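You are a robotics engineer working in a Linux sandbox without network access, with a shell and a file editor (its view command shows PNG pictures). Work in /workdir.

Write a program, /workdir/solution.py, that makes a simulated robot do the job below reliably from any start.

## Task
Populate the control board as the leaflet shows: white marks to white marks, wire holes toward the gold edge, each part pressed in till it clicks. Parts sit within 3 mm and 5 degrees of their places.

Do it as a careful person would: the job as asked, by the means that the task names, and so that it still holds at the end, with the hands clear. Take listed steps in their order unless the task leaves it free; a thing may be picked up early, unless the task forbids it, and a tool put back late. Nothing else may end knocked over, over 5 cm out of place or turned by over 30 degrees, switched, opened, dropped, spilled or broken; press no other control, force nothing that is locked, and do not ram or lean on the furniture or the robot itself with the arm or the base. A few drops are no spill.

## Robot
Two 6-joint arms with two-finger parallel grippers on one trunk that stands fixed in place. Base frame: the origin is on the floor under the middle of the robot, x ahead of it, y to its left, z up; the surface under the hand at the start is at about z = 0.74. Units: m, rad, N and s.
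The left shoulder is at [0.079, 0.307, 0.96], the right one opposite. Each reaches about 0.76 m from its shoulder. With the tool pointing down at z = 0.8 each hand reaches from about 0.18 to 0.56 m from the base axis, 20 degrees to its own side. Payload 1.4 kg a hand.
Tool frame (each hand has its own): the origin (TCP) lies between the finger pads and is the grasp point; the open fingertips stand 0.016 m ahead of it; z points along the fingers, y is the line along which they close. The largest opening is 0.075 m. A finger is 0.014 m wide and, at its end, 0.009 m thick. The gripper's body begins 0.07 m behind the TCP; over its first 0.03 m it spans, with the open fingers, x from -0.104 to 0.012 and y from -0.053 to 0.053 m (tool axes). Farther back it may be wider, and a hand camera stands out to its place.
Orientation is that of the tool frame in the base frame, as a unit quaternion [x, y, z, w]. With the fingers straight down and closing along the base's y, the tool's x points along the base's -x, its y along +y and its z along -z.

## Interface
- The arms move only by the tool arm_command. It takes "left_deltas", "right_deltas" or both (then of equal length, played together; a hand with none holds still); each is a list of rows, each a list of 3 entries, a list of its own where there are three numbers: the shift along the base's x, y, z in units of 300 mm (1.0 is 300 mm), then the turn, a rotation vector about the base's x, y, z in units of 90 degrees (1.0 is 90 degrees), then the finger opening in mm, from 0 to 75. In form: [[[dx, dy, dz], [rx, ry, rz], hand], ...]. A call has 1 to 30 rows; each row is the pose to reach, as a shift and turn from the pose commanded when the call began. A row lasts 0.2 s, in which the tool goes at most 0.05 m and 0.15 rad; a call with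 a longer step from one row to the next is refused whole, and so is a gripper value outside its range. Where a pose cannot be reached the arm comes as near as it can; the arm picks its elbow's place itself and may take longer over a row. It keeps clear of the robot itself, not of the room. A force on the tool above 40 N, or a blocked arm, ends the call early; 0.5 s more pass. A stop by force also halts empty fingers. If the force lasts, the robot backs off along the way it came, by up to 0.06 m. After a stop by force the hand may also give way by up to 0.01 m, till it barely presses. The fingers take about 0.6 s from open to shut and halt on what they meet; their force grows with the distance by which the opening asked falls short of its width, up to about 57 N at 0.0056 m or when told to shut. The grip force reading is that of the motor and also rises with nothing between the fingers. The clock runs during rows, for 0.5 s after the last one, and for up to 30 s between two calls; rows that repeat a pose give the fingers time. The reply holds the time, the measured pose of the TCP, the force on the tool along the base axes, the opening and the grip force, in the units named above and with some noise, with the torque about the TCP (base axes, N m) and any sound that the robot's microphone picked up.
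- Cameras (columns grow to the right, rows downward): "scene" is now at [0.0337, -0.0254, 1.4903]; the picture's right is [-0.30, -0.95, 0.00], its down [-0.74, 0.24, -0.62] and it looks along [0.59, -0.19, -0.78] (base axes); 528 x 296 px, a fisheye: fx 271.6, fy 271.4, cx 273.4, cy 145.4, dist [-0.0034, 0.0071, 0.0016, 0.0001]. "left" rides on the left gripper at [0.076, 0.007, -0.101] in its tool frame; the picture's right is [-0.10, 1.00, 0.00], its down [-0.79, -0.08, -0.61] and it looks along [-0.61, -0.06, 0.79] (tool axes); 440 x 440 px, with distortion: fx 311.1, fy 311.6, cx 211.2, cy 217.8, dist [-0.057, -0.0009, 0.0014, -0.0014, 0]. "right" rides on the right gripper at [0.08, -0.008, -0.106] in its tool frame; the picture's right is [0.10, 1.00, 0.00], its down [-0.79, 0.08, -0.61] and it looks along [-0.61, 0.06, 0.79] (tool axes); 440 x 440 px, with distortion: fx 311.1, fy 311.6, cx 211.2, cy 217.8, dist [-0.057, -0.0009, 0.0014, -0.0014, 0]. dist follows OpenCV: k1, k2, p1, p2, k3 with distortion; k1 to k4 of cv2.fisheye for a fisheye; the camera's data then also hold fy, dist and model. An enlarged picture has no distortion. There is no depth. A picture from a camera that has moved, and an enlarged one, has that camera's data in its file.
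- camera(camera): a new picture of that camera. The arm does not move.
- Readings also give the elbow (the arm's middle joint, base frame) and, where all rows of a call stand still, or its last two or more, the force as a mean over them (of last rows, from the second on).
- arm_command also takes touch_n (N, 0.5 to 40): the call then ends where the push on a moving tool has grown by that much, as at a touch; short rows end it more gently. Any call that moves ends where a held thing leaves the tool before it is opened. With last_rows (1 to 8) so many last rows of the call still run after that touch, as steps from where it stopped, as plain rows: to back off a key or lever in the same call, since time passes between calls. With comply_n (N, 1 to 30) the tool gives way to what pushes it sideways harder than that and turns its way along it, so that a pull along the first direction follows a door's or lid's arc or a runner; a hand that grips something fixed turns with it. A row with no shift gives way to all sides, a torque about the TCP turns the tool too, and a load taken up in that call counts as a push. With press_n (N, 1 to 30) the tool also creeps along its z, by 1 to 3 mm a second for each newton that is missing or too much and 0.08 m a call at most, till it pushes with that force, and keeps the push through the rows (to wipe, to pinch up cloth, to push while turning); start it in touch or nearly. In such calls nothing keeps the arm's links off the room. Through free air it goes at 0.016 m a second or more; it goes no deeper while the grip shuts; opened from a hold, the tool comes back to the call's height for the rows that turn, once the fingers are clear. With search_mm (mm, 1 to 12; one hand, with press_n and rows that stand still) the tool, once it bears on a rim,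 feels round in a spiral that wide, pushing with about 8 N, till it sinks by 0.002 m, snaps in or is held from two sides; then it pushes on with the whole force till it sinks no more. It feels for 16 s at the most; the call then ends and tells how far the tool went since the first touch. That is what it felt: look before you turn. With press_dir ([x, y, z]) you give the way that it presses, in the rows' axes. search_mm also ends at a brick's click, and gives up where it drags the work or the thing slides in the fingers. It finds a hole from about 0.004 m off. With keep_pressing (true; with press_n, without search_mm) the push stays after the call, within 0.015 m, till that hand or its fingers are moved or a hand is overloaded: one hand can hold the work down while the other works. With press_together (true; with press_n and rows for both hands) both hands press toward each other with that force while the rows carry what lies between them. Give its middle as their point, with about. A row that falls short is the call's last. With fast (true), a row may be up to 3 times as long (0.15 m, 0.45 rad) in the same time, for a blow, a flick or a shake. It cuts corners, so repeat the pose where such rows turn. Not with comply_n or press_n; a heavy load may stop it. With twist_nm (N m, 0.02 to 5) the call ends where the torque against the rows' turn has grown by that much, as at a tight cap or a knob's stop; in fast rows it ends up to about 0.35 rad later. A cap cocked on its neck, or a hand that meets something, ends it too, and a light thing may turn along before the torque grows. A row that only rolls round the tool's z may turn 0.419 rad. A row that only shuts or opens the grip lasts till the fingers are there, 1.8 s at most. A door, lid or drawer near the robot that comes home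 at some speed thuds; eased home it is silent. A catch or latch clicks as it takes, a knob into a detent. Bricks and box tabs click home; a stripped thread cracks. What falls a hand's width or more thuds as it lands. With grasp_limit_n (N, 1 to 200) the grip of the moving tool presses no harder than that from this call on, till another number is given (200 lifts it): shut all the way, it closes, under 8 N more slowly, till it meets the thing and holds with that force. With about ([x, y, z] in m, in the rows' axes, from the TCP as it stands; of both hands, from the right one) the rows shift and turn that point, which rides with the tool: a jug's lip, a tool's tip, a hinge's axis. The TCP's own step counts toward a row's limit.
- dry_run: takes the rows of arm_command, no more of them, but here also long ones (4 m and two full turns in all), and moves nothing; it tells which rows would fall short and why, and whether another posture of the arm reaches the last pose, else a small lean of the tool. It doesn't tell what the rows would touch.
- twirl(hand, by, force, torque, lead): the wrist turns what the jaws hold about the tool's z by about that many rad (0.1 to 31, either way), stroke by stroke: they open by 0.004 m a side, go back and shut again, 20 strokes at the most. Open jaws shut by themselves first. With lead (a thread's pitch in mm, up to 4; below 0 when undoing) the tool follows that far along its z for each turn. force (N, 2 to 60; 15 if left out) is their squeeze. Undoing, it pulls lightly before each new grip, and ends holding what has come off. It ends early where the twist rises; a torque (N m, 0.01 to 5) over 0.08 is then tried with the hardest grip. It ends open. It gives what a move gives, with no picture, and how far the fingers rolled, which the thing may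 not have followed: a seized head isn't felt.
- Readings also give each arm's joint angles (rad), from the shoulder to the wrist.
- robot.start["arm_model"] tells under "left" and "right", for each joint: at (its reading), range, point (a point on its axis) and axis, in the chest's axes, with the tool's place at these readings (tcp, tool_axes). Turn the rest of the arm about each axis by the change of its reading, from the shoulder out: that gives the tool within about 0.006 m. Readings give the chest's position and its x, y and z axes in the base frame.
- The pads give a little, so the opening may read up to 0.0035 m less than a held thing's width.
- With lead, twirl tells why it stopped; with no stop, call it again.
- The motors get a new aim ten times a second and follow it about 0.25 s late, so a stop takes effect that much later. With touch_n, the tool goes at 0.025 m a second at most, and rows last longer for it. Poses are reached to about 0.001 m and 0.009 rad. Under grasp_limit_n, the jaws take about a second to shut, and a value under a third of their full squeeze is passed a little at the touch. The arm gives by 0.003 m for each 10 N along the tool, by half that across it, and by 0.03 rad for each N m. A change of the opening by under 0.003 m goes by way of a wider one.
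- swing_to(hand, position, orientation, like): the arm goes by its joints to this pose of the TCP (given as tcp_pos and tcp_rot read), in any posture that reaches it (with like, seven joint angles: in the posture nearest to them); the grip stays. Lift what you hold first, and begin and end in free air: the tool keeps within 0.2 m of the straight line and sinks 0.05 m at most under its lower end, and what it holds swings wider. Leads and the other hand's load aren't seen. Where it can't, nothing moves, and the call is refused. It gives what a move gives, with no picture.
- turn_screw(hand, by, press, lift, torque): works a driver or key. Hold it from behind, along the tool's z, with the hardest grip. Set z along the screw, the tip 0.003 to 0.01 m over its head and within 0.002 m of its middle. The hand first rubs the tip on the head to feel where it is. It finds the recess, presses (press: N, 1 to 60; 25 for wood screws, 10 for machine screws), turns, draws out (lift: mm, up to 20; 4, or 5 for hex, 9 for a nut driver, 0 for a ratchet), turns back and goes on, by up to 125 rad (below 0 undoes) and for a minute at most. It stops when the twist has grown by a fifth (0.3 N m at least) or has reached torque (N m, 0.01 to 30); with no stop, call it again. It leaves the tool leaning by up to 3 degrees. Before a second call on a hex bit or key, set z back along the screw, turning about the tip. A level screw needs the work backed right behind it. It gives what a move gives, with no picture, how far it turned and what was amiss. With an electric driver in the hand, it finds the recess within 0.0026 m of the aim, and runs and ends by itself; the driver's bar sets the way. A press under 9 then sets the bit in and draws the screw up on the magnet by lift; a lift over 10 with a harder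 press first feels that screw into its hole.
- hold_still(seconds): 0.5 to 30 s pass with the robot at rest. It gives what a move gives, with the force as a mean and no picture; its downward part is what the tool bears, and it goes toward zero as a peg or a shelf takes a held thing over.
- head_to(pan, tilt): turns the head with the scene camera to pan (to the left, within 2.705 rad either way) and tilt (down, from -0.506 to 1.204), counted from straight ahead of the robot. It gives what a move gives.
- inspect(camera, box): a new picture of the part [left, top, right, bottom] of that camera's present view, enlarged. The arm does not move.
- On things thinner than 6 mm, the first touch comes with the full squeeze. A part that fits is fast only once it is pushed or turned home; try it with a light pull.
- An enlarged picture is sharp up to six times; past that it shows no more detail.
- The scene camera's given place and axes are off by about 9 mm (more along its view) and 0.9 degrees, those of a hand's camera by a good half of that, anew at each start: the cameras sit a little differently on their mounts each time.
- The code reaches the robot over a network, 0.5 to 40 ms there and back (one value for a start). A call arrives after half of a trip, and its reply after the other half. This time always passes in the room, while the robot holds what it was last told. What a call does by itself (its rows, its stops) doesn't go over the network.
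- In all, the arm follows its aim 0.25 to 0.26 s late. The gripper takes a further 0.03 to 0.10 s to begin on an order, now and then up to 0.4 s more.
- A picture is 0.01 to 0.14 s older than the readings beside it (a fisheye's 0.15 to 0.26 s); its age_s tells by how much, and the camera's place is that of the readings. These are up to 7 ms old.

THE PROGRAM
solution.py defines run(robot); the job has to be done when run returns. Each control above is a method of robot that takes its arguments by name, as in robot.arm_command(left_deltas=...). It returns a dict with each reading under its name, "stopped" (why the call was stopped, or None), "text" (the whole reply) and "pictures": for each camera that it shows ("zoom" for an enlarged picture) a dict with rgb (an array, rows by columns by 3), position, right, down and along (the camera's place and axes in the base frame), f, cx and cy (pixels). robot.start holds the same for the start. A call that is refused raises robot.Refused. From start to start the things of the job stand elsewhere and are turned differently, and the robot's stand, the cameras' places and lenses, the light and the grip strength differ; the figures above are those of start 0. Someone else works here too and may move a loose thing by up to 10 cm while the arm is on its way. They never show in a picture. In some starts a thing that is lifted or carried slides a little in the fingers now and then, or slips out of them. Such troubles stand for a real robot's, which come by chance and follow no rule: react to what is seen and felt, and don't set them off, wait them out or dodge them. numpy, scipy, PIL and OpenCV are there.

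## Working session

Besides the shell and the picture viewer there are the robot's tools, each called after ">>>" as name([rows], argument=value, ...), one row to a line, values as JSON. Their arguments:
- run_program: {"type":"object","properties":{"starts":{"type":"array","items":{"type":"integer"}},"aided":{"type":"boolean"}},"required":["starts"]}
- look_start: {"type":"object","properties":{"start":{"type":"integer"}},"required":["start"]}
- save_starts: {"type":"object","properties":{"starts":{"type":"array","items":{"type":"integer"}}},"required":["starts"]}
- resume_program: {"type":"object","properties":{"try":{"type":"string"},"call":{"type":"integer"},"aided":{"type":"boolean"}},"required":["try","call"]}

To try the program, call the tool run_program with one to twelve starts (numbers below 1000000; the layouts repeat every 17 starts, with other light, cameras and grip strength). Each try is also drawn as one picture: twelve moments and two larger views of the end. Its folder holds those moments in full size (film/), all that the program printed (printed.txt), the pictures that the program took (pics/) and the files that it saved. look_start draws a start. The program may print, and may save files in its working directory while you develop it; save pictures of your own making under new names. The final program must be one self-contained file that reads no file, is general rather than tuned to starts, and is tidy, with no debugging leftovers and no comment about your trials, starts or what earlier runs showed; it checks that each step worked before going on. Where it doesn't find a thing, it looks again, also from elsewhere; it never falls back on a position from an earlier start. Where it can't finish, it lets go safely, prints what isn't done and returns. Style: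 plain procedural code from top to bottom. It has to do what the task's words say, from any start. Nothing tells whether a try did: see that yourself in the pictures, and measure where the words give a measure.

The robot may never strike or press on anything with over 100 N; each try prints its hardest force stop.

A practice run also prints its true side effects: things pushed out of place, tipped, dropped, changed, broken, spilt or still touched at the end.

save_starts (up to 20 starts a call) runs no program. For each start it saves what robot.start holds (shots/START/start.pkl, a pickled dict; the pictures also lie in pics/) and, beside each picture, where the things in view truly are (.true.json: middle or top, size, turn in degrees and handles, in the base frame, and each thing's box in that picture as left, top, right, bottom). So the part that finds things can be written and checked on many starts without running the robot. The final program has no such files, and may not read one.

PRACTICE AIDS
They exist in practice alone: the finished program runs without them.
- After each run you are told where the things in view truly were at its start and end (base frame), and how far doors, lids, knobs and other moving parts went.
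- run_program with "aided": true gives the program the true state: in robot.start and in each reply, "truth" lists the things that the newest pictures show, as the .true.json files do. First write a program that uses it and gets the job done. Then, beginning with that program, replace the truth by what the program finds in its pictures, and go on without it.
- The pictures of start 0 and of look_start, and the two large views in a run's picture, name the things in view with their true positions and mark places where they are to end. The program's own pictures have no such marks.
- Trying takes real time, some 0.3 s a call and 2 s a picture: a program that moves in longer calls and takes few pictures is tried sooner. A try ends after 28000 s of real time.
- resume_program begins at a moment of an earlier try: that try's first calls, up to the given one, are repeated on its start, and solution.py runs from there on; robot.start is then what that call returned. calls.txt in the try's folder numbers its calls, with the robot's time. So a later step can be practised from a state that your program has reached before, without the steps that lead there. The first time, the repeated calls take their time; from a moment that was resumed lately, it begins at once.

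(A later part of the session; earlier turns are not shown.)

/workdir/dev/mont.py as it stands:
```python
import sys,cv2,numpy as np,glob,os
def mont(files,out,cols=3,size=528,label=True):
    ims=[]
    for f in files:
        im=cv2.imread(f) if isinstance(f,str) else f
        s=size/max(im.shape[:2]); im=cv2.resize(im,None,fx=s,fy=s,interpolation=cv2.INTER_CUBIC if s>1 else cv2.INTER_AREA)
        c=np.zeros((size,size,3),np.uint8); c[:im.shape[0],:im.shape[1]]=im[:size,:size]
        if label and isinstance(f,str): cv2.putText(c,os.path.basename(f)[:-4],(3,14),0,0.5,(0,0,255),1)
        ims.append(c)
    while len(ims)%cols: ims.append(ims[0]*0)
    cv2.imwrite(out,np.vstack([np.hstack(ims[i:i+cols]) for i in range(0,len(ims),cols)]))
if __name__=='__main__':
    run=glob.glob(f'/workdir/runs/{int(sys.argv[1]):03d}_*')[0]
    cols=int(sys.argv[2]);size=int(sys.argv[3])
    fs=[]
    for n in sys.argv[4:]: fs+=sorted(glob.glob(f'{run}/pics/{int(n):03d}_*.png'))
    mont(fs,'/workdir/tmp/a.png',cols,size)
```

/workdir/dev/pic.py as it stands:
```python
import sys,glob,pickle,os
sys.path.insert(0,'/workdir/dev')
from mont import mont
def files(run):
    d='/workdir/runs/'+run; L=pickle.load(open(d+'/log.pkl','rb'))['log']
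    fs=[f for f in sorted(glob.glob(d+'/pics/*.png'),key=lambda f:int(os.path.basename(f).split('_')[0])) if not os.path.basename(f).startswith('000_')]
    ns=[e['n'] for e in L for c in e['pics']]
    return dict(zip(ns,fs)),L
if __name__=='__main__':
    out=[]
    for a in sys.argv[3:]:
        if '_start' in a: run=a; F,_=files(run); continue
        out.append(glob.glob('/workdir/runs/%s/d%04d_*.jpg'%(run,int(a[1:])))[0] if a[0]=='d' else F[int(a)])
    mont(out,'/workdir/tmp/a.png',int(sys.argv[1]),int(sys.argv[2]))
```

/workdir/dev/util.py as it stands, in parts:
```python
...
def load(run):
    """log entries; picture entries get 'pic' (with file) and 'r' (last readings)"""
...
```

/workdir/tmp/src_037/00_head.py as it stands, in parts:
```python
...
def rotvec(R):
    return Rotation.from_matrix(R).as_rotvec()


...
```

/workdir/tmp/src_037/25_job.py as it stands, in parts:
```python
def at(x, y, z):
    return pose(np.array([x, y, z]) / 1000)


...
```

```bash
cd /workdir && awk '$1>=300 && $1<=395' runs/040_start93/dbg.txt | cut -c1-180; python3 dev/pic.py 3 500 040_start93 d359 d367 d393
```

```text
302 choice left cost=0.00 tilt=-0.03 width=21.00 at=[-73.3 300.2  -1.3]
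305 seen black relay score=0.95 shift=[-0.9 -0.5 -0.8] yaw=-0.94
308 down miss=[ 1.8 -0.3 -0.3 -0.3  0.4 -0.2] height=13.50 spare=10
309 shut gap=19.60 width=21.00
313 grasp score=0.80 change=[-2.  33.5 -7.8 -0.6  0.2 -1.1]
317 board ok=True
317 entered miss=[-0.3 -0.7  5.2] tilt=-1.92
318 pressed force=5 miss=[10.5  1.6 -1.4 -0.4 -0.1  2.6] felt=[-0.5 -0.3  6.4]
319       ! snap None []
319 pressed force=12 miss=[12.2  7.3  0.6 -1.4  0.3 -2.4] felt=[-2.3  0.6 13.4]
320 eased miss=[10.7  3.4  2.6 -0.4 -0.   0.1] felt=[-1.7  0.2 -0.9]
322 left clicked=True
322 ===== orange relay
323 choice left cost=0.17 tilt=-14.99 width=28.00 at=[-23.5 339.8  -1.3]
327 seen orange relay score=0.97 shift=[11.   3.9 -1.5] yaw=-1.99
328 choice left cost=0.17 tilt=-14.99 width=28.00 at=[-12.5 343.7  -1.3]
331 seen orange relay score=0.96 shift=[-0.1  0.1 -1.5] yaw=0.11
333 down miss=[-2.2  2.2 -5.9  0.2 -0.9 -0.4] height=13.51 spare=10
334 shut gap=26.60 width=28.00
338 grasp score=0.79 change=[-10.7   2.4   5.1  -1.6   0.3   0.2]
342 board ok=True
342 entered miss=[ 0.5 -2.9  5.4] tilt=-15.14
345 board ok=True
345 entered miss=[ 0.2 -0.4  5.3] tilt=-15.14
346 pressed force=5 miss=[-5.7  0.3  2.4  0.1 -0.2  4.2] felt=[-1.8 -0.1  7.1]
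347 pressed force=12 miss=[-4.4  5.   2.6 -0.6  0.1  0.4] felt=[-1.3  0.  12.8]
348       ! snap None []
348 pressed force=19 miss=[-2.8 10.7  3.7 -1.7  1.  -3.7] felt=[-3.3  0.5 19.9]
349 eased miss=[-7.   2.7  3.   0.   0.1 -0. ] felt=[ 1.4 -1.4 -1.3]
351 left clicked=True
351 ===== orange relay
352 choice left cost=0.61 tilt=-25.02 width=21.00 at=[101.8 397.6  -1.3]
355 seen orange relay score=0.90 shift=[17.2  1.2  2.8] yaw=-1.42
356 choice left cost=0.68 tilt=-30.02 width=21.00 at=[119.1 398.8  -1.3]
359 seen orange relay score=0.91 shift=[-0.6 -3.4  3.5] yaw=-0.83
361 down miss=[-0.8 -1.3 -0.4 -0.3 -0.8 -0.3] height=13.50 spare=10
362 shut gap=20.00 width=21.00
367 grasp score=0.70 change=[  0.7 -29.5  -2.3   0.6   0.1  -3.5]
371 board ok=True
371 entered miss=[ 5.  -1.5  4.9] tilt=-28.31
376 board ok=True
376 entered miss=[-0.1 -1.1  4.2] tilt=-28.31
380 board ok=True
380 entered miss=[ 3.  -0.4  4.9] tilt=-28.31
384 board ok=True
384 entered miss=[-0.1  0.5  4.6] tilt=-28.31
385 pressed force=5 miss=[ 4.5  0.6 -2.4 -0.7  1.   2.8] felt=[-0.7 -0.1  6.7]
386       ! snap None []
386 pressed force=12 miss=[ 4.2  1.5  1.1 -1.   1.2 -2.6] felt=[ 0.8  0.  10.5]
387 eased miss=[-2.5 -3.7  1.2  0.5  0.4  0.1] felt=[ 1.5 -0.1 -0.3]
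389 left clicked=True
389 ===== black relay
390 choice left cost=0.30 tilt=-19.97 width=28.00 at=[ 29.1 236.9  -1.2]
393 seen black relay score=0.43 shift=[15.9  1.1  0. ] yaw=-12.00
```

View /workdir/tmp/a.png

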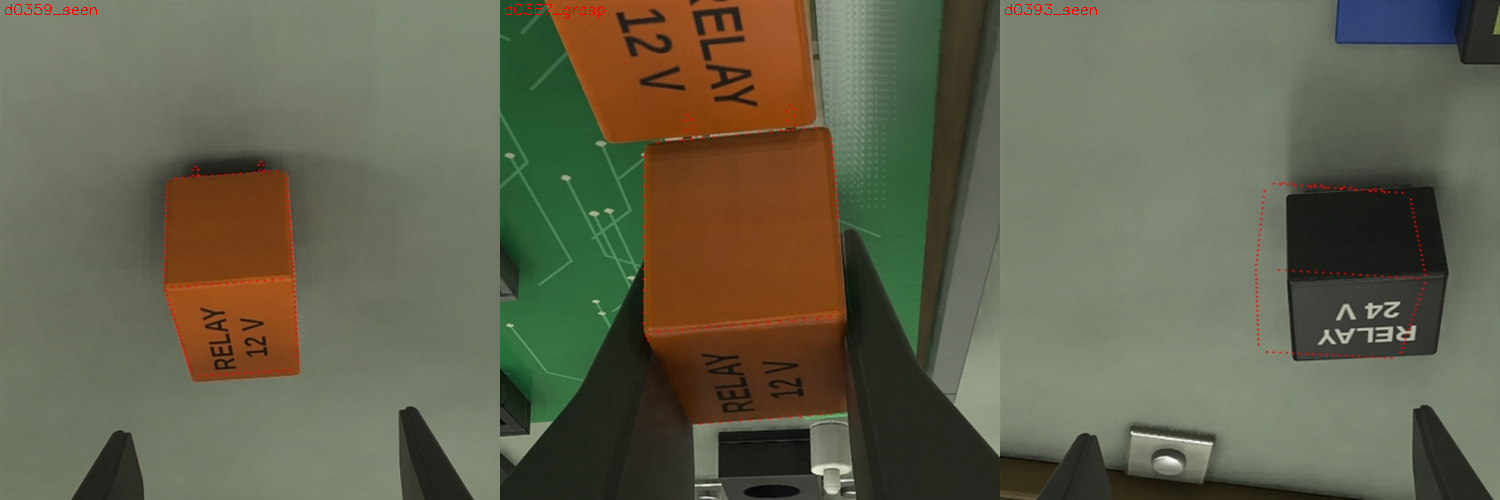

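```bash
cd /workdir && awk '$1>=215 && $1<=302' runs/040_start93/dbg.txt | cut -c1-160; cat src/40_room.py
```

```text
215 pressed force=5 miss=[ 3.3  5.3  7.1 -0.   1.2 10.3] felt=[ 0.  -0.1  2.1]
216       ! snap None []
216 pressed force=12 miss=[19.5  2.8  0.8 -1.   3.9 -0.5] felt=[ 0.1  0.  10.3]
217 eased miss=[12.4 -0.8  0.8 -0.1  3.5  0.8] felt=[-2.2  0.5 -0.1]
219 left clicked=True
219 ===== capacitor
222 choice right cost=3.87 tilt=34.99 width=18.00 at=[  41.3 -280.5   11.1]
226 seen capacitor score=0.84 shift=[-1.4  2.6  0. ] yaw=0
229 down miss=[-3.1  1.7  2.6 -0.9  0.3  0.8] height=18.60 spare=10
230 shut gap=16.10 width=18.00
235 set down cost=5.33 at=[ 152.  -440.     6.5] miss=[-2.1 -5.3 -3.1  1.1 -0.7  1.5]
238 layover (np.int64(213), np.int64(1), np.int64(22))
239 choice right cost=1.46 tilt=-35.00 width=18.00 at=[ 160.  -440.    -6.9]
242 seen capacitor score=0.86 shift=[6.2 5.3 1. ] yaw=-1.15
244 down miss=[ 5.4  2.2  4.5 -1.8  1.1 -2. ] height=6.10 spare=10
246 down again miss=[-4.9  0.6 -5.1 -0.6 -1.1 -0.6]
247 shut gap=16.50 width=18.00
251 grasp score=0.77 change=[-3.  10.8 -5.9  0.7 -0.2 -1.7]
255 entered miss=[-2.2 -2.  10.8] tilt=-35.62
256 pressed force=5 miss=[-9.8 -7.8 -2.7  0.5 -2.4  3.6] felt=[0.1 0.4 4.9]
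257       ! snap None []
257 pressed force=12 miss=[-20.4  -5.2  -4.7  -0.7  -3.5  -3.6] felt=[ 0.2 -0.2 12.6]
258 eased miss=[-3.8 -7.2 -3.3  0.7 -1.3 -0.5] felt=[ 4.8  4.4 -0.1]
260       ! None stopped in row 6 (right hand): the held thing left the tool; the commanded pose is now the measured one []
260 left clicked=True
260 ===== capacitor
261 choice right cost=3.87 tilt=35.01 width=18.00 at=[  41.3 -330.7   11.1]
264 seen capacitor score=0.85 shift=[-1.  -3.2 -0.2] yaw=0
266 down miss=[-4.   2.6  1.7 -0.7 -0.5 -0.6] height=18.60 spare=10
267 shut gap=16.40 width=18.00
272 set down cost=5.15 at=[ 152.4 -440.     5.7] miss=[ 0.6 -7.6 -3.   1.2 -0.7 -0.6]
274 layover (np.int64(213), np.int64(1), np.int64(22))
275 choice right cost=1.28 tilt=-35.00 width=18.00 at=[ 160.  -440.    -6.9]
278 seen capacitor score=0.86 shift=[8.8 2.3 0.2] yaw=0.85
279 choice right cost=1.30 tilt=-35.00 width=18.00 at=[ 168.8 -437.7   -6.9]
282 seen capacitor score=0.86 shift=[-0.3  0.1  0.2] yaw=0.02
284 down miss=[ 0.1  6.5 -2.1 -1.6 -0.1 -1.9] height=6.10 spare=10
286 down again miss=[ 0.8 -0.5  3.5 -0.4  0.3  0.5]
287 shut gap=16.60 width=18.00
291 grasp score=0.75 change=[-0.   7.6 -2.3  0.7 -0.3 -2. ]
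294 board ok=True
294 entered miss=[-0.9 -0.3 11.2] tilt=-35.44
295 pressed force=5 miss=[-13.8   9.1  -0.   -0.8  -2.2   4.3] felt=[0.6 0.1 5.2]
296       ! snap None []
296 pressed force=12 miss=[-19.9   9.5  -1.   -1.7  -3.4  -3.5] felt=[ 0.3  0.1 13.1]
297 eased miss=[-9.6  9.9  3.6 -0.8 -1.3  1. ] felt=[ 0.2 -0.3 -0.9]
299 left clicked=True
299 ===== black relay
302 choice left cost=0.00 tilt=-0.03 width=21.00 at=[-73.3 300.2  -1.3]


# ---------------------------------------------------------------- room for the gripper

MAP_CORNER, MAP_CELLS = np.array([-0.5, -0.85]), (1000, 1700)


def along(corners, step):
    corners = np.array(corners, float)
    return np.vstack([np.linspace(a, b, int(np.ceil(norm(b - a) / step)), endpoint=False)
                      for a, b in zip(corners, corners[1:])] + [corners[-1:]])


def gripper_points():
    """Points on the gripper: x, y, z with the fingers shut, the finger they ride on, and which swollen map they use."""
    tips = [(x, y * s, z, s, 0) for x, z in along([(6.5, -12), (6.5, 15.5), (-7.5, 15.5), (-36, 1)], 4.7)
            for y in (1.5, 6.5, 11.5) for s in (1, -1)]
    roots = [(x, y * s, z, s, 1) for edge in ([(-40, -3), (-95, -48)], [(3, -20), (3, -70)]) for x, z in along(edge, 12)
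             for y in (5, 8.5 - z / 6, 12 - z / 3) for s in (1, -1)]
    body = [(x, y, -70, 0, 3) for x in np.linspace(-97, 5, 6) for y in (-46, -23, 0, 23, 46)]
    camera = [(x, y, z, 0, 3) for x, z in ((25, -112), (45, -112), (70, -106), (90, -103), (99, -115), (90, -133)) for y in (-10, 10)]
    wrist = [(x, y, z, 0, 3) for z in (-120, -160, -200) for x, y in ((-80, 0), (-8, 0), (-44, 36), (-44, -36))]
    return np.array(tips + roots + body + camera + wrist) * [0.001, 0.001, 0.001, 1, 1]


GRIPPER = gripper_points()
SLACK = 0.035 * np.maximum(norm(GRIPPER[:, :3:2] - [0, 0.0155]) - 0.008, 0)


def map_heights(but=None):
    """Map the height of all that is known, but for one thing, swollen sideways by 2, 5, 8, ... mm."""
    heights = np.full(MAP_CELLS, -0.2, np.float32)
    heights[round((-0.152 - MAP_CORNER[0]) * 1000):] = TABLE
    things = S["fixed"] + S["loose"] + [{"name": name, "T": T} for name, T in [*SOCKETS.values(), ("trunk", S["base"])]]
    hulls = [apply(thing["T"], hull) for thing in things if thing is not but for hull in SHAPES[thing["name"]]["hulls"]]
    for hull in sorted(hulls, key=lambda hull: hull[:, 2].max()):
        cells = cv2.convexHull(np.int32((hull[:, 1::-1] - MAP_CORNER[::-1]) * 16000))
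        cv2.fillConvexPoly(heights, cells, hull[:, 2].max(), shift=4)
    maps = [cv2.dilate(heights, np.ones((3, 3)))]
    for _ in range(5):
        maps.append(cv2.dilate(maps[-1], cv2.getStructuringElement(cv2.MORPH_ELLIPSE, (7, 7))))
    S["heights"] = np.array(maps)


def height_under(points, swell):
    cells = np.int32((points[..., :2] - MAP_CORNER) * 1000 + 0.5)
    return S["heights"].take((swell * MAP_CELLS[0] + cells[..., 0]) * MAP_CELLS[1] + cells[..., 1], mode="clip")


def clearance(T, width, swell=0, slack=1):
    """How far the gripper at the poses T (n, 4, 4), with its fingers this far apart, stays over the bench."""
    local = np.c_[GRIPPER[:, :3], np.ones(len(GRIPPER)), GRIPPER[:, 3] / 2].astype(np.float32)
    frames = np.concatenate([T[:, :3], T[:, :3, 1:2] * np.reshape(width, (-1, 1, 1))], 2).astype(np.float32)
    points = local @ frames.transpose(0, 2, 1)
    return (points[..., 2] - slack * SLACK - height_under(points, GRIPPER[:, 4].astype(int) + swell)).min(1)


# ---------------------------------------------------------------- moving the arms

STIFFNESS = np.array([80, 80, 80, 10, 10, 10])  # N m per rad


def play(q):
    """How far (rad) each motor's aim must be ahead of its joint to overcome the friction."""
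    return np.array([2.7, 7.3 + 9 * np.sin(q[1]), 6.5, 3.7, 1.9, 3.6]) / 1000


def rows_to(hand, aims):
    """The rows that send the motors' aim through these joint angles; a turn may grow past half a circle."""
    start, spin, rows = forward(hand, S[hand]["aim"])[0], np.zeros(3), []
    for aim in aims:
        d = gap(start, forward(hand, aim)[0])
        spin = min(d[:3], d[:3] * (1 - 2 * np.pi / (norm(d[:3]) + 1e-9)), key=lambda other: norm(other - spin))
        rows.append([(d[3:] / 0.3).tolist(), (spin / (np.pi / 2)).tolist(), S[hand]["opening"]])
    return {hand + "_deltas": rows}


def command(hand, aims, **options):
    """Send the aim on its way; in a compliant call the robot adds no trim of its own. Tells whether it got through."""
    arm, rows = S[hand], []
    if not np.isfinite(aims).all():
        return False
    aims = np.clip(aims, LOW + 0.005, HIGH - 0.005)
    for a, b in zip([arm["aim"], *aims], aims):
        step = gap(forward(hand, a)[0], forward(hand, b)[0])
        rows += list(np.linspace(a, b, 2 + int(max(norm(step[:3]) / 0.135, norm(step[3:]) / 0.044)))[1:])
    for first in range(0, len(rows), 25):
        reply = call("arm_command", **rows_to(hand, rows[first:first + 25]), comply_n=30, **options)
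        if reply["stopped"] or "out of reach" in reply["text"]:
            arm["aim"] = joints(hand)
            return False
        arm["aim"] = rows[first:first + 25][-1]
    return True


def follow(hand, path, pace=0.032, free=True):
    """Lead the joints through these angles, ahead of them by their play; tells whether they got through.

    Unless the way is known to be free, the aim is remembered where it is, however far the arm stays behind it.
    """
    if not np.isfinite(path).all():
        return False
    arm, q = S[hand], along([joints(hand), *path], 0.02)
    poses = [forward(hand, angles)[0] for angles in q]
    steps = np.array([np.zeros(6)] + [gap(A, B) for A, B in zip(poses, poses[1:])])
    time = np.cumsum(np.maximum(norm(steps[:, :3]) / 0.105, norm(steps[:, 3:]) / pace)) + 1e-9
    rows = np.arange(1, time[-1] + 3.2)
    paces = np.cumsum(np.minimum(1, 0.4 * np.minimum(rows, rows[::-1] - 0.6)))
    way = np.clip((arm["aim"] - q[0]) / play(q[0]), -1, 1)
    aims, last, lead = [], q[0], arm["aim"] - q[0]
    for row, t in enumerate(paces / paces[-1] * time[-1]):
        angles = np.array([np.interp(t, time, column) for column in q.T])
        moved = abs(angles - last) > 0.0011
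        way, last = np.where(moved, np.sign(angles - last), way), np.where(moved, angles, last)
        lead = lead + (way * play(angles) - lead) * (0.7 if row + 1 < len(paces) else 1)
        aims.append(angles + lead)
    if not command(hand, aims):
        return False
    if free:
        now = joints(hand)
        arm["aim"] = now + np.where(abs(now - q[0]) > 0.003, lead, np.clip(arm["aim"] - now, -play(now), play(now)))
    return True


def lifted(hand, q, level):
    """The joint angles with the tool raised to at least this level: straight up if it can, or else by the shoulder."""
    T = tool_at(hand, q)
    rise = max(0, level - T[2, 3])
    if room(hand, raised(T, rise)) > 0.02:
        return joints_for(hand, raised(T, rise))
    return q - np.eye(6)[1] * rise / max(0.2, norm((T[:3, 3] - apply(S[hand]["base"], [0.06, 0.3 * SIDE[hand], 0]))[:2]))


def path_clearance(hand, q):
    poses = np.array([tool_at(hand, angles) for angles in along(q, 0.05)])
    least = clearance(poses, S[hand]["opening"] / 1000, 2).min()
    if S[hand]["held"]:
        corners = apply(inv(S[hand]["held"]["grasp"]), SHAPES[S[hand]["held"]["name"]]["corners"][::3])
        points = corners @ poses[:, :3, :3].transpose(0, 2, 1) + poses[:, None, :3, 3]
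        least = min(least, (points[..., 2] - height_under(points, 3)).min())
    return least


def travel(hand, T, margin=0.012):
    """Go to T by the lowest clear way: up, across and down; tells whether the tool got there."""
    for _ in range(3 if room(hand, T) > 0 else 0):
        ends, paths = [joints(hand), joints_for(hand, T)], []
        lowest = min(tool(hand)[2, 3], T[2, 3])
        for level in lowest + np.arange(0, 0.2, 0.015):
            for between in ([], [np.array([ends[0][0] / 2 + ends[1][0] / 2, 0.4, 1.8, 1.2, 1.57, ends[0][5] / 2 + ends[1][5] / 2])]):
                path = [lifted(hand, q, level) for q in [ends[0], *between, ends[1]]]
                paths.append((path_clearance(hand, path), path))
                if paths[-1][0] > margin:
                    break
            if paths[-1][0] > margin:
                break
        if follow(hand, [*max(paths, key=lambda path: path[0])[1], ends[1]]):
            return True
        if S[hand]["held"] and not holds(hand):
            break
    return False


def glide(hand, T, pace=0.015, free=True):
    """Go straight from where the tool is measured to T."""
    start = tool(hand)
    return follow(hand, [joints_for(hand, nudge(start, share * gap(start, T))) for share in (0.25, 0.5, 0.75, 1)], pace, free)


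def settle(hand, T, across=0.0007, upright=0.0015, tries=8):
    """Go to T, and try again while the tool is measured too far off it."""
    for ease in 1 + 0.08 * np.arange(tries):
        glide(hand, T)
        miss = gap(tool(hand), T) / ease
        if norm(miss[3:5]) < across and abs(miss[5]) < upright and norm(miss[:3]) < 0.02:
            return


def rise(hand, height):
    level = tool(hand)[2, 3] + height
    for _ in range(3):
        if tool(hand)[2, 3] < level - 0.006:
            glide(hand, tool_at(hand, lifted(hand, joints(hand), level)), 0.01)


def strain(hand, point, force):
    """How far (rad) the motors' aim must be ahead of the joints for the tool to push at this point with this force."""
    _, axes, points = forward(hand, joints(hand))
    return np.cross(axes, apply(inv(S[hand]["base"]), point) - points) @ force / STIFFNESS


def set_fingers(hand, millimetres, **options):
    S[hand]["opening"] = float(np.clip(millimetres, 0, 75))
    return command(hand, [S[hand]["aim"]], **options)


def holds(hand):
    """Whether the fingers still stand as far apart as the part is wide."""
    held = S[hand]["held"]
    return bool(held) and -0.0045 < S["now"][hand + "_finger_gap"] - held["width"] < 0.0025


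def push(hand, T, way, point, force):
    """Aim at T so that the tool, which goes this way, gets there while it exerts this force at the point."""
    lead = np.clip((joints_for(hand, pose(0.005 * way) @ T) - joints_for(hand, T)) / 0.002, -1, 1) * play(joints(hand))
    aim = joints_for(hand, T) + lead + strain(hand, point, force)
    return command(hand, [*np.linspace(S[hand]["aim"], aim, 4)[1:], aim])


def ease(hand):
    command(hand, np.linspace(S[hand]["aim"], joints(hand), 4)[1:])


def park(hand):
    """Take the arm aside, out of the other's way and out of the scene camera's view of the table."""
    side = SIDE[hand]
    q = backward(hand, pose([0.14, side * 0.56, 1.0]) @ turn(Z, side * 75) @ DOWN)
    if norm(joints(hand) - q) > 0.15:
        if "heights" in S:
            heights = S["heights"]
            map_heights()
            travel(hand, tool_at(hand, q))
            S["heights"] = heights
        else:
            follow(hand, [q])
```

```bash
cd /workdir && python3 dev/tr.py 040_start93 252 263; cat dev/tr.py; python3 - <<'E'
exec(open('/workdir/dev/at.py').read())
d=pickle.load(open('/workdir/runs/040_start93/log.pkl','rb'))
for n in range(250,300):
    e=d['log'][n-1]
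    if e['args'].get('camera'): print(n,np.round(e['arms']['right']['base'][:3,3]*1e3,1),np.round(rotvec(e['arms']['right']['base'][:3,:3])*1e3))
print(d['log'][259]['text'] if 'text' in d['log'][259] else d['log'][259].keys())
E
```

```text
252 arm_ right 3 tcp [-53.  15.  39.] z [ 0.    0.58 -0.82] x [-0.01 -0.82 -0.58] q [ 0.76  1.14  0.86  0.73  1.11 -0.69] F [-2.1, -1.0, 0.8] 0.0164  
253 arm_ right 3 tcp [-51.  19.  40.] z [ 0.    0.59 -0.81] x [-0.   -0.81 -0.59] q [ 0.76  1.16  0.83  0.73  1.1  -0.69] F [1.6, 1.0, 0.1] 0.0164  
254 arm_ right 3 tcp [-53.  17.  40.] z [ 0.    0.59 -0.81] x [-0.   -0.81 -0.59] q [ 0.76  1.14  0.87  0.71  1.1  -0.69] F [4.3, 3.9, -0.5] 0.0164  
255 arm_ right 4 tcp [-55.  15.  34.] z [ 0.    0.58 -0.82] x [-0.01 -0.82 -0.58] q [ 0.76  1.14  0.89  0.7   1.11 -0.69] F [-1.6, -0.4, 0.6] 0.0164  
256 arm_ right 4 tcp [-52.  14.  26.] z [ 0.01  0.57 -0.82] x [-0.   -0.82 -0.57] q [ 0.76  1.15  0.89  0.68  1.12 -0.7 ] F [0.1, 0.4, 4.9] 0.0164  
257 arm_ right 4 tcp [-53.  13.  19.] z [ 0.01  0.57 -0.82] x [-0.01 -0.82 -0.57] q [ 0.77  1.16  0.89  0.68  1.13 -0.69] F [0.2, -0.2, 12.6] 0.0164  snap
258 arm_ right 3 tcp [-52.  15.  22.] z [ 0.01  0.58 -0.82] x [-0.   -0.82 -0.58] q [ 0.76  1.16  0.9   0.67  1.11 -0.69] F [4.8, 4.4, -0.1] 0.0164  
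259 arm_ right 1 tcp [-53.  14.  22.] z [ 0.01  0.57 -0.82] x [-0.   -0.82 -0.57] q [ 0.77  1.16  0.89  0.67  1.12 -0.69] F [-0.6, -0.4, 0.4] 0.0241  
260 arm_ right 6 tcp [-54.  13.  53.] z [ 0.01  0.57 -0.82] x [-0.   -0.82 -0.57] q [ 0.77  1.11  0.86  0.75  1.12 -0.7 ] F [-1.7, -1.6, 0.3] 0.0229 stopped in row 6 (right hand): the held  
261 dry_run
262 arm_ right 1 tcp [-55.  13.  53.] z [ 0.01  0.57 -0.82] x [-0.   -0.82 -0.57] q [ 0.77  1.11  0.86  0.76  1.12 -0.7 ] F [-2.3, -1.3, -0.5] 0.0427  
263 arm_ right 21 tcp [  37. -326.   76.] z [ 0.28 -0.49 -0.82] x [ 0.42 -0.71  0.57] q [ 0.46  0.93  1.31  0.92  2.15 -1.66] F [-3.2, -1.3, -0.2] 0.0427  
import sys
exec(open('/workdir/dev/at.py').read())
run=sys.argv[1]; np.set_printoptions(precision=2,suppress=True,linewidth=220)
for n in range(int(sys.argv[2]),int(sys.argv[3])+1):
    d=_C[run][0] if run in _C else None
    state(run,n) if d is None else None
    L=_C[run][0]['log']; e=L[n-1]
    if 'left_tcp_pos' not in e: print(n,e['name']); continue
    S['now']=e
    for h in SIDE: S[h].update(e['arms'][h])
    hs=[h for h in SIDE if h+'_deltas' in e['args']] or ['left']; h=hs[0]; T=tool(h)
    print(n,e['name'][:4],h,len(e['args'].get(h+'_deltas',[])),'tcp',np.round(T[:3,3]*1e3),'z',T[:3,2],'x',T[:3,0],'q',joints(h),'F',e[h+'_ft_force'],e[h+'_finger_gap'],(e.get('stopped') or '')[:40],e.get('heard') or '')
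250 [-485.1 -118.6 -756.4] [ -1. -20.   1.]
251 [-487.1 -120.1 -755.8] [ -3. -18.  -4.]
264 [-487.1 -120.1 -755.8] [ -3. -18.  -4.]
278 [-487.1 -120.1 -755.8] [ -3. -18.  -4.]
282 [-487.1 -120.1 -755.8] [ -3. -18.  -4.]
290 [-487.1 -120.1 -755.8] [ -3. -18.  -4.]
291 [-464.5  -98.9 -772.7] [  8. -44. -28.]
294 [-464.5  -98.9 -772.7] [  8. -44. -28.]
time: 494.1
left_tcp_pos: [0.1409, 0.5592, 1.0027]
left_tcp_rot: [-0.605, 0.796, 0.002, 0.002]
left_ft_force: [0.6, 0.3, -0.5]
left_ft_torque: [0.0, 0.01, -0.03]
left_finger_gap: 0.0236
left_finger_force: 0.1
left_joint angles: [-1.272, 0.169, 0.0, 1.55, 1.417, 1.573, 0.028]
left_elbow: [0.0806, 0.3642, 1.2198]
right_tcp_pos: [0.4379, 0.1282, 0.8062]
right_tcp_rot: [-0.672, 0.679, 0.224, 0.192]
right_ft_force: [-1.7, -1.6, 0.3]
right_ft_torque: [-0.01, 0.01, 0.02]
right_finger_gap: 0.0229
right_finger_force: 0.2
right_joint angles: [0.766, 1.11, 0.0, 0.864, 0.754, 1.122, -0.698]
right_elbow: [0.247, -0.1199, 1.0771]
right joints allow a turn about the tool's z of: [2.793, -1.222]
chest position: [-0.0003, -0.0008, 0.9603]
chest axes: [[1.0, 0.0, 0.0], [0.0, 1.0, 0.0], [0.0, 0.0, 1.0]]
head pan, tilt: [0.0, 0.998]
stopped in row 6 (right hand): the held thing left the tool; the commanded pose is now the measured one
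```

```bash
cd /workdir && cat src/24_shapes.py | cut -c1-170; python3 dev/pic.py 4 440 040_start93 250 251 290 291; grep -l "held thing left" runs/*/dbg.txt | wc -l; grep -B1 -A1 "held thing left" runs/0{2[89],3,4}*/dbg.txt | cut -c1-130 | grep -v "^--" | awk 'NR<=60'
```

```text
# ---------------------------------------------------------------- the parts, the board and the fingers (mm)
# A part's origin is the middle of its underside as it sits on the board, with its length along y.

def chip(half, legs):
    return shape(block(both(7.06), both(half), (5.3, 10), "black", 0.4),
                 drum(0, half - 5.5, [(3.2, 10), (3.2, 10.1)], "mark"),
                 *(block((7.45 * s, 8.05 * s), both(legs), (0, 8.3), "any") for s in (1, -1)), by_area=0)


def relay(paint):
    return shape(block(both(10.5), both(14), (5.5, 29.5), paint, 1),
                 *(block((5.6 * s, 6.4 * s), (y - 1.4, y + 1.4), (0, 5.5), "any") for s in (1, -1) for y in (-9, -3, 3, 9)))


def plug(paint, poles):
    half, rows = 2.54 * poles, 5.08 * (np.arange(poles) - (poles - 1) / 2)
    return shape(block(both(7.5), both(half + 1), (7, 22), paint, 1), block(both(5), both(half), (0, 8), paint, 0.6),
                 *(drum(2, y, [(1.8, 22), (1.8, 22.15)], "metal") for y in rows),
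                 *(block((-7.65, -7.5), (y - 1.8, y + 1.8), (11, 17), "black") for y in rows))


def fuse(paint):
    return shape(block(both(2.75), both(9.5), (6.5, 20), paint, 1),
                 *(block(both(0.5), (2.35 * s, 7.45 * s), (0, 6.5), "metal") for s in (1, -1)))


def socket(paint, width, length, slot, reach, height):
    """Two end walls and bars between them, with bevelled slots that span slot in x and twice reach in y."""
    bars = [((slot[1], width), (1.2, 0)), ((-width, -slot[1]), (0, 1.2))] + [(both(slot[0]), (1.2, 1.2))] * (slot[0] > 0)
    return shape(block(both(width), (reach, length), (0, height), paint, 0, (0, 0, 1.2, 0), 1.6),
                 block(both(width), (-length, -reach), (0, height), paint, 0, (0, 0, 0, 1.2), 1.6),
                 *(block(x, both(reach), (0, height), paint, 0, bevel + (0, 0), 1.6) for x, bevel in bars))


def finger(s):
    """The finger on the side s of the tool's y, as it looks when the gripper is shut."""
    tip = [(x, y * s, z) for z, thick, back in ((15.5, 2.4, -6), (-10, 6.5, -30)) for x in (5.7, back) for y in (0, thick)]
    root = [(x, y * s, z) for z, inner, thick, back in ((-10, 0, 6.5, -30), (-52, 2.5, 22, -70), (-62, 3, 23, -95))
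            for x in (5.7, back) for y in (inner, thick)]
    return shape((np.array(tip), "black", 0), (np.array(root), "black", 0))


def bolted(x, y):
    return block((x - 11.5, x + 11.5), (y - 11.5, y + 11.5), (-16, -13), "any"), drum(x, y, [(5, -13), (5, -9)], "any")


TRUNK = np.array([164, 858])  # x and z of the upper front edge of the robot's trunk, in its base frame
SHAPES = {
    "long chip": chip(26, 25), "short chip": chip(18.4, 17.25),
    "capacitor": shape(drum(0, 0, [(7.5, 0), (9, 1.5), (9, 34.4)], "blue"),
                       drum(0, 0, [(9.1, 34.4), (9.1, 43), (8.3, 45), (6.3, 46)], "white"),
                       drum(0, 0, [(6, 46), (6, 46.1)], "blue"), drum(0, 0, [(4.5, 46.1), (4.5, 46.2)], "metal")),
    "black relay": relay("black"), "orange relay": relay("orange"),
    "red fuse": fuse("red"), "yellow fuse": fuse("yellow"), "purple fuse": fuse("purple"),
    "grey plug": plug("grey", 4), "green plug": plug("green", 6),
    "spacer": shape(drum(0, 0, [(6, 0), (6, 8.7)], "white"), drum(0, 0, [(6, 8.7), (6, 21.8)], "white"),
                    drum(0, 0, [(2.5, 21.8), (2.5, 26.8), (1.4, 28.7)], "white")),
    "display": shape(block(both(16), both(50), (0, 1.4), "blue"), block(both(14), both(31), (1.4, 10.6), "black", 0.5),
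                     block(both(9), both(27), (10.6, 10.7), "lime"),
                     *(drum(0, y, [(3, 1.4), (3, 1.5)], "any") for y in both(42))),
    "U1": socket("grey", 11.5, 28.4, (6.67, 8.57), 25.3, 6), "U2": socket("grey", 11.5, 20.8, (6.67, 8.57), 17.7, 6),
    "K": socket("white", 11.1, 14.6, (5.05, 7), 11, 7), "F": socket("black", 5, 11.5, (0, 1), 7.95, 8),
    "J4": socket("grey", 7.95, 13.1, (0, 5.4), 10.57, 8), "J6": socket("green", 7.95, 18.2, (0, 5.4), 15.65, 8),
    "C": shape(block(both(4), both(23.5), (0, 2), "black"),
               block(both(7), (23.5, 27), (0, 16), "black", 0, (0, 0, 1.7, 0), 2.7),
               block(both(7), (-27, -23.5), (0, 16), "white", 0, (0, 0, 0, 1.7), 2.7),
               *(block((9.4 * s, 12 * s), y, (0, 15), "any", 0, (1.7 * (s > 0), 1.7 * (s < 0), 0, 0), 2.3)
                 for s in (1, -1) for y in ((12, 19), (-19, -12)))),
    "pin": shape(drum(0, 0, [(2.5, 0), (2.5, 5.8), (1.4, 7.9)], "any")),
    "finger +": finger(1), "finger -": finger(-1),
    "frame": shape(block(both(86), both(126), (-16, 0), "any"), *bolted(0, 145), *bolted(0, -145),
                   *(block((85.5 * s, 93.5 * s), both(133.5), (-16, 3), "any") for s in (1, -1)),
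                   *(block(both(93.5), (125.5 * s, 133.5 * s), (-16, 3), "any") for s in (1, -1)), grain=5),
    "capacitor rack": shape(block(both(16), both(70), (-16, 0), "black"), *bolted(27, 0), *bolted(-27, 0), grain=3),
    "fuse rack": shape(block(both(13), both(70), (-16, -12), "black"), *bolted(24, 0), *bolted(-24, 0),
                       *(block(both(5), (y - 11.5, y + 11.5), (-12, -4), "black") for y in (-50, 0, 50)), grain=3),
    "leaflet": shape(*(block((x - 3, 160), both(213), (-16, 1.75 * x + 8), "any") for x in range(0, 150, 10)), grain=99),
    "trunk": shape(block((-200, TRUNK[0]), both(428), (500, TRUNK[1]), "any"), grain=999),
}
15
runs/028_start13/dbg.txt-433 shut gap=24.20 width=26.00
runs/028_start13/dbg.txt:434       ! None stopped in row 4 (left hand): the held thing left the tool; the commanded pose is now th
runs/028_start13/dbg.txt-444 survey [('yellow fuse', 0.93), ('display', 0.91), ('spacer', 0.9), ('grey plug', 0.89), ('purple fuse
runs/028_start4/dbg.txt-237 eased miss=[-2.3 -8.7 -3.9  0.2 -0.3 -0.5] felt=[0.5 0.1 0.8]
runs/028_start4/dbg.txt:239       ! None stopped in row 5 (right hand): the held thing left the tool; the commanded pose is now th
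runs/028_start4/dbg.txt-240 left clicked=True
runs/032_start34/dbg.txt-180 LOST
runs/032_start34/dbg.txt:181       ! None stopped in row 2 (right hand): the held thing left the tool; the commanded pose is now t
runs/032_start34/dbg.txt-192    fallen capacitor score=0.81 at=[  53.3 -444.1   -2.4]
runs/032_start39/dbg.txt-491 pivot start=73.74 end=20.00 hinge=[-4.3  0.2 14.7] ok=-45.00 x=[ 43.9 -96.   19.6]
runs/032_start39/dbg.txt:492       ! None stopped in row 19 (right hand): the held thing left the tool; the commanded pose is now 
runs/032_start39/dbg.txt-492 LOST
runs/032_start40/dbg.txt-1062    wipe force=5.23 miss=[-0.7  1.6  0.4] past=-8.26 felt=[5.8 2.2 3.1]
runs/032_start40/dbg.txt:1063       ! None stopped in row 4 (right hand): the held thing left the tool; the commanded pose is now 
runs/032_start40/dbg.txt-1063    wipe force=4.28 miss=[-2.4  0.7 -0.6] past=-3.89 felt=[-0.4 -0.5  0.1]
runs/032_start40/dbg.txt-1068 LOST
runs/032_start40/dbg.txt:1070       ! None stopped in row 5 (right hand): the held thing left the tool; the commanded pose is now 
runs/032_start40/dbg.txt-1072 set down cost=0.00 at=[ 140. -200.   17.] miss=[-0.8  8.8  0.3 -1.9 -0.3 -4.4]
runs/036_start9/dbg.txt-1081       ! None stopped in row 2 (right hand): the force on the tool passed its limit at 44 N (the readi
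runs/036_start9/dbg.txt:1082       ! None stopped in row 11 (right hand): the held thing left the tool; the commanded pose is now 
runs/036_start9/dbg.txt-1082 layover None
runs/036_start9/dbg.txt-1149       ! None stopped in row 2 (right hand): the force on the tool passed its limit at 46 N (the readi
runs/036_start9/dbg.txt:1150       ! None stopped in row 11 (right hand): the held thing left the tool; the commanded pose is now 
runs/036_start9/dbg.txt-1150 layover None
runs/036_start9/dbg.txt-1179       ! None stopped in row 3 (right hand): the force on the tool passed its limit at 43 N (the readi
runs/036_start9/dbg.txt:1180       ! None stopped in row 10 (right hand): the held thing left the tool; the commanded pose is now 
runs/036_start9/dbg.txt-1180 layover None
runs/036_start9/dbg.txt-1211       ! None stopped in row 5 (right hand): the force on the tool passed its limit at 45 N (the readi
runs/036_start9/dbg.txt:1212       ! None stopped in row 6 (right hand): the held thing left the tool; the commanded pose is now t
runs/036_start9/dbg.txt-1222    fallen spacer score=0.48 at=[-139.1 -153.5   -5.9]
runs/036_start9/dbg.txt-1238       ! None stopped in row 2 (right hand): the force on the tool passed its limit at 42 N (the readi
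runs/036_start9/dbg.txt:1239       ! None stopped in row 13 (right hand): the held thing left the tool; the commanded pose is now 
runs/036_start9/dbg.txt-1239 layover None
runs/038_start55/dbg.txt-149 shut gap=15.90 width=18.00
runs/038_start55/dbg.txt:151       ! None stopped in row 1 (right hand): the held thing left the tool; the commanded pose is now t
runs/038_start55/dbg.txt-160    fallen capacitor score=0.78 share=0.94 at=[  37.8 -314.1   10.9]
runs/038_start58/dbg.txt-534 grasp score=0.77 change=[ 3.1 -3.  -7.7  0.6 -0.3  0.9]
runs/038_start58/dbg.txt:536       ! None stopped in row 21 (right hand): the held thing left the tool; the commanded pose is now 
runs/038_start58/dbg.txt-536 layover None
runs/039_start76/dbg.txt-146 shut gap=16.70 width=18.00
runs/039_start76/dbg.txt:149       ! None stopped in row 8 (left hand): the held thing left the tool; the commanded pose is now th
runs/039_start76/dbg.txt-149 layover None
runs/040_start78/dbg.txt-590 shut gap=30.40 width=28.00
runs/040_start78/dbg.txt:592       ! None stopped in row 8 (left hand): the held thing left the tool; the commanded pose is now th
runs/040_start78/dbg.txt-594 left clicked=False
runs/040_start85/dbg.txt-237 shut gap=19.70 width=21.00
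runs/040_start85/dbg.txt:239       ! None stopped in row 10 (left hand): the held thing left the tool; the commanded pose is now t
runs/040_start85/dbg.txt-241 left clicked=False
runs/040_start93/dbg.txt-258 eased miss=[-3.8 -7.2 -3.3  0.7 -1.3 -0.5] felt=[ 4.8  4.4 -0.1]
runs/040_start93/dbg.txt:260       ! None stopped in row 6 (right hand): the held thing left the tool; the commanded pose is now t
runs/040_start93/dbg.txt-260 left clicked=True
```

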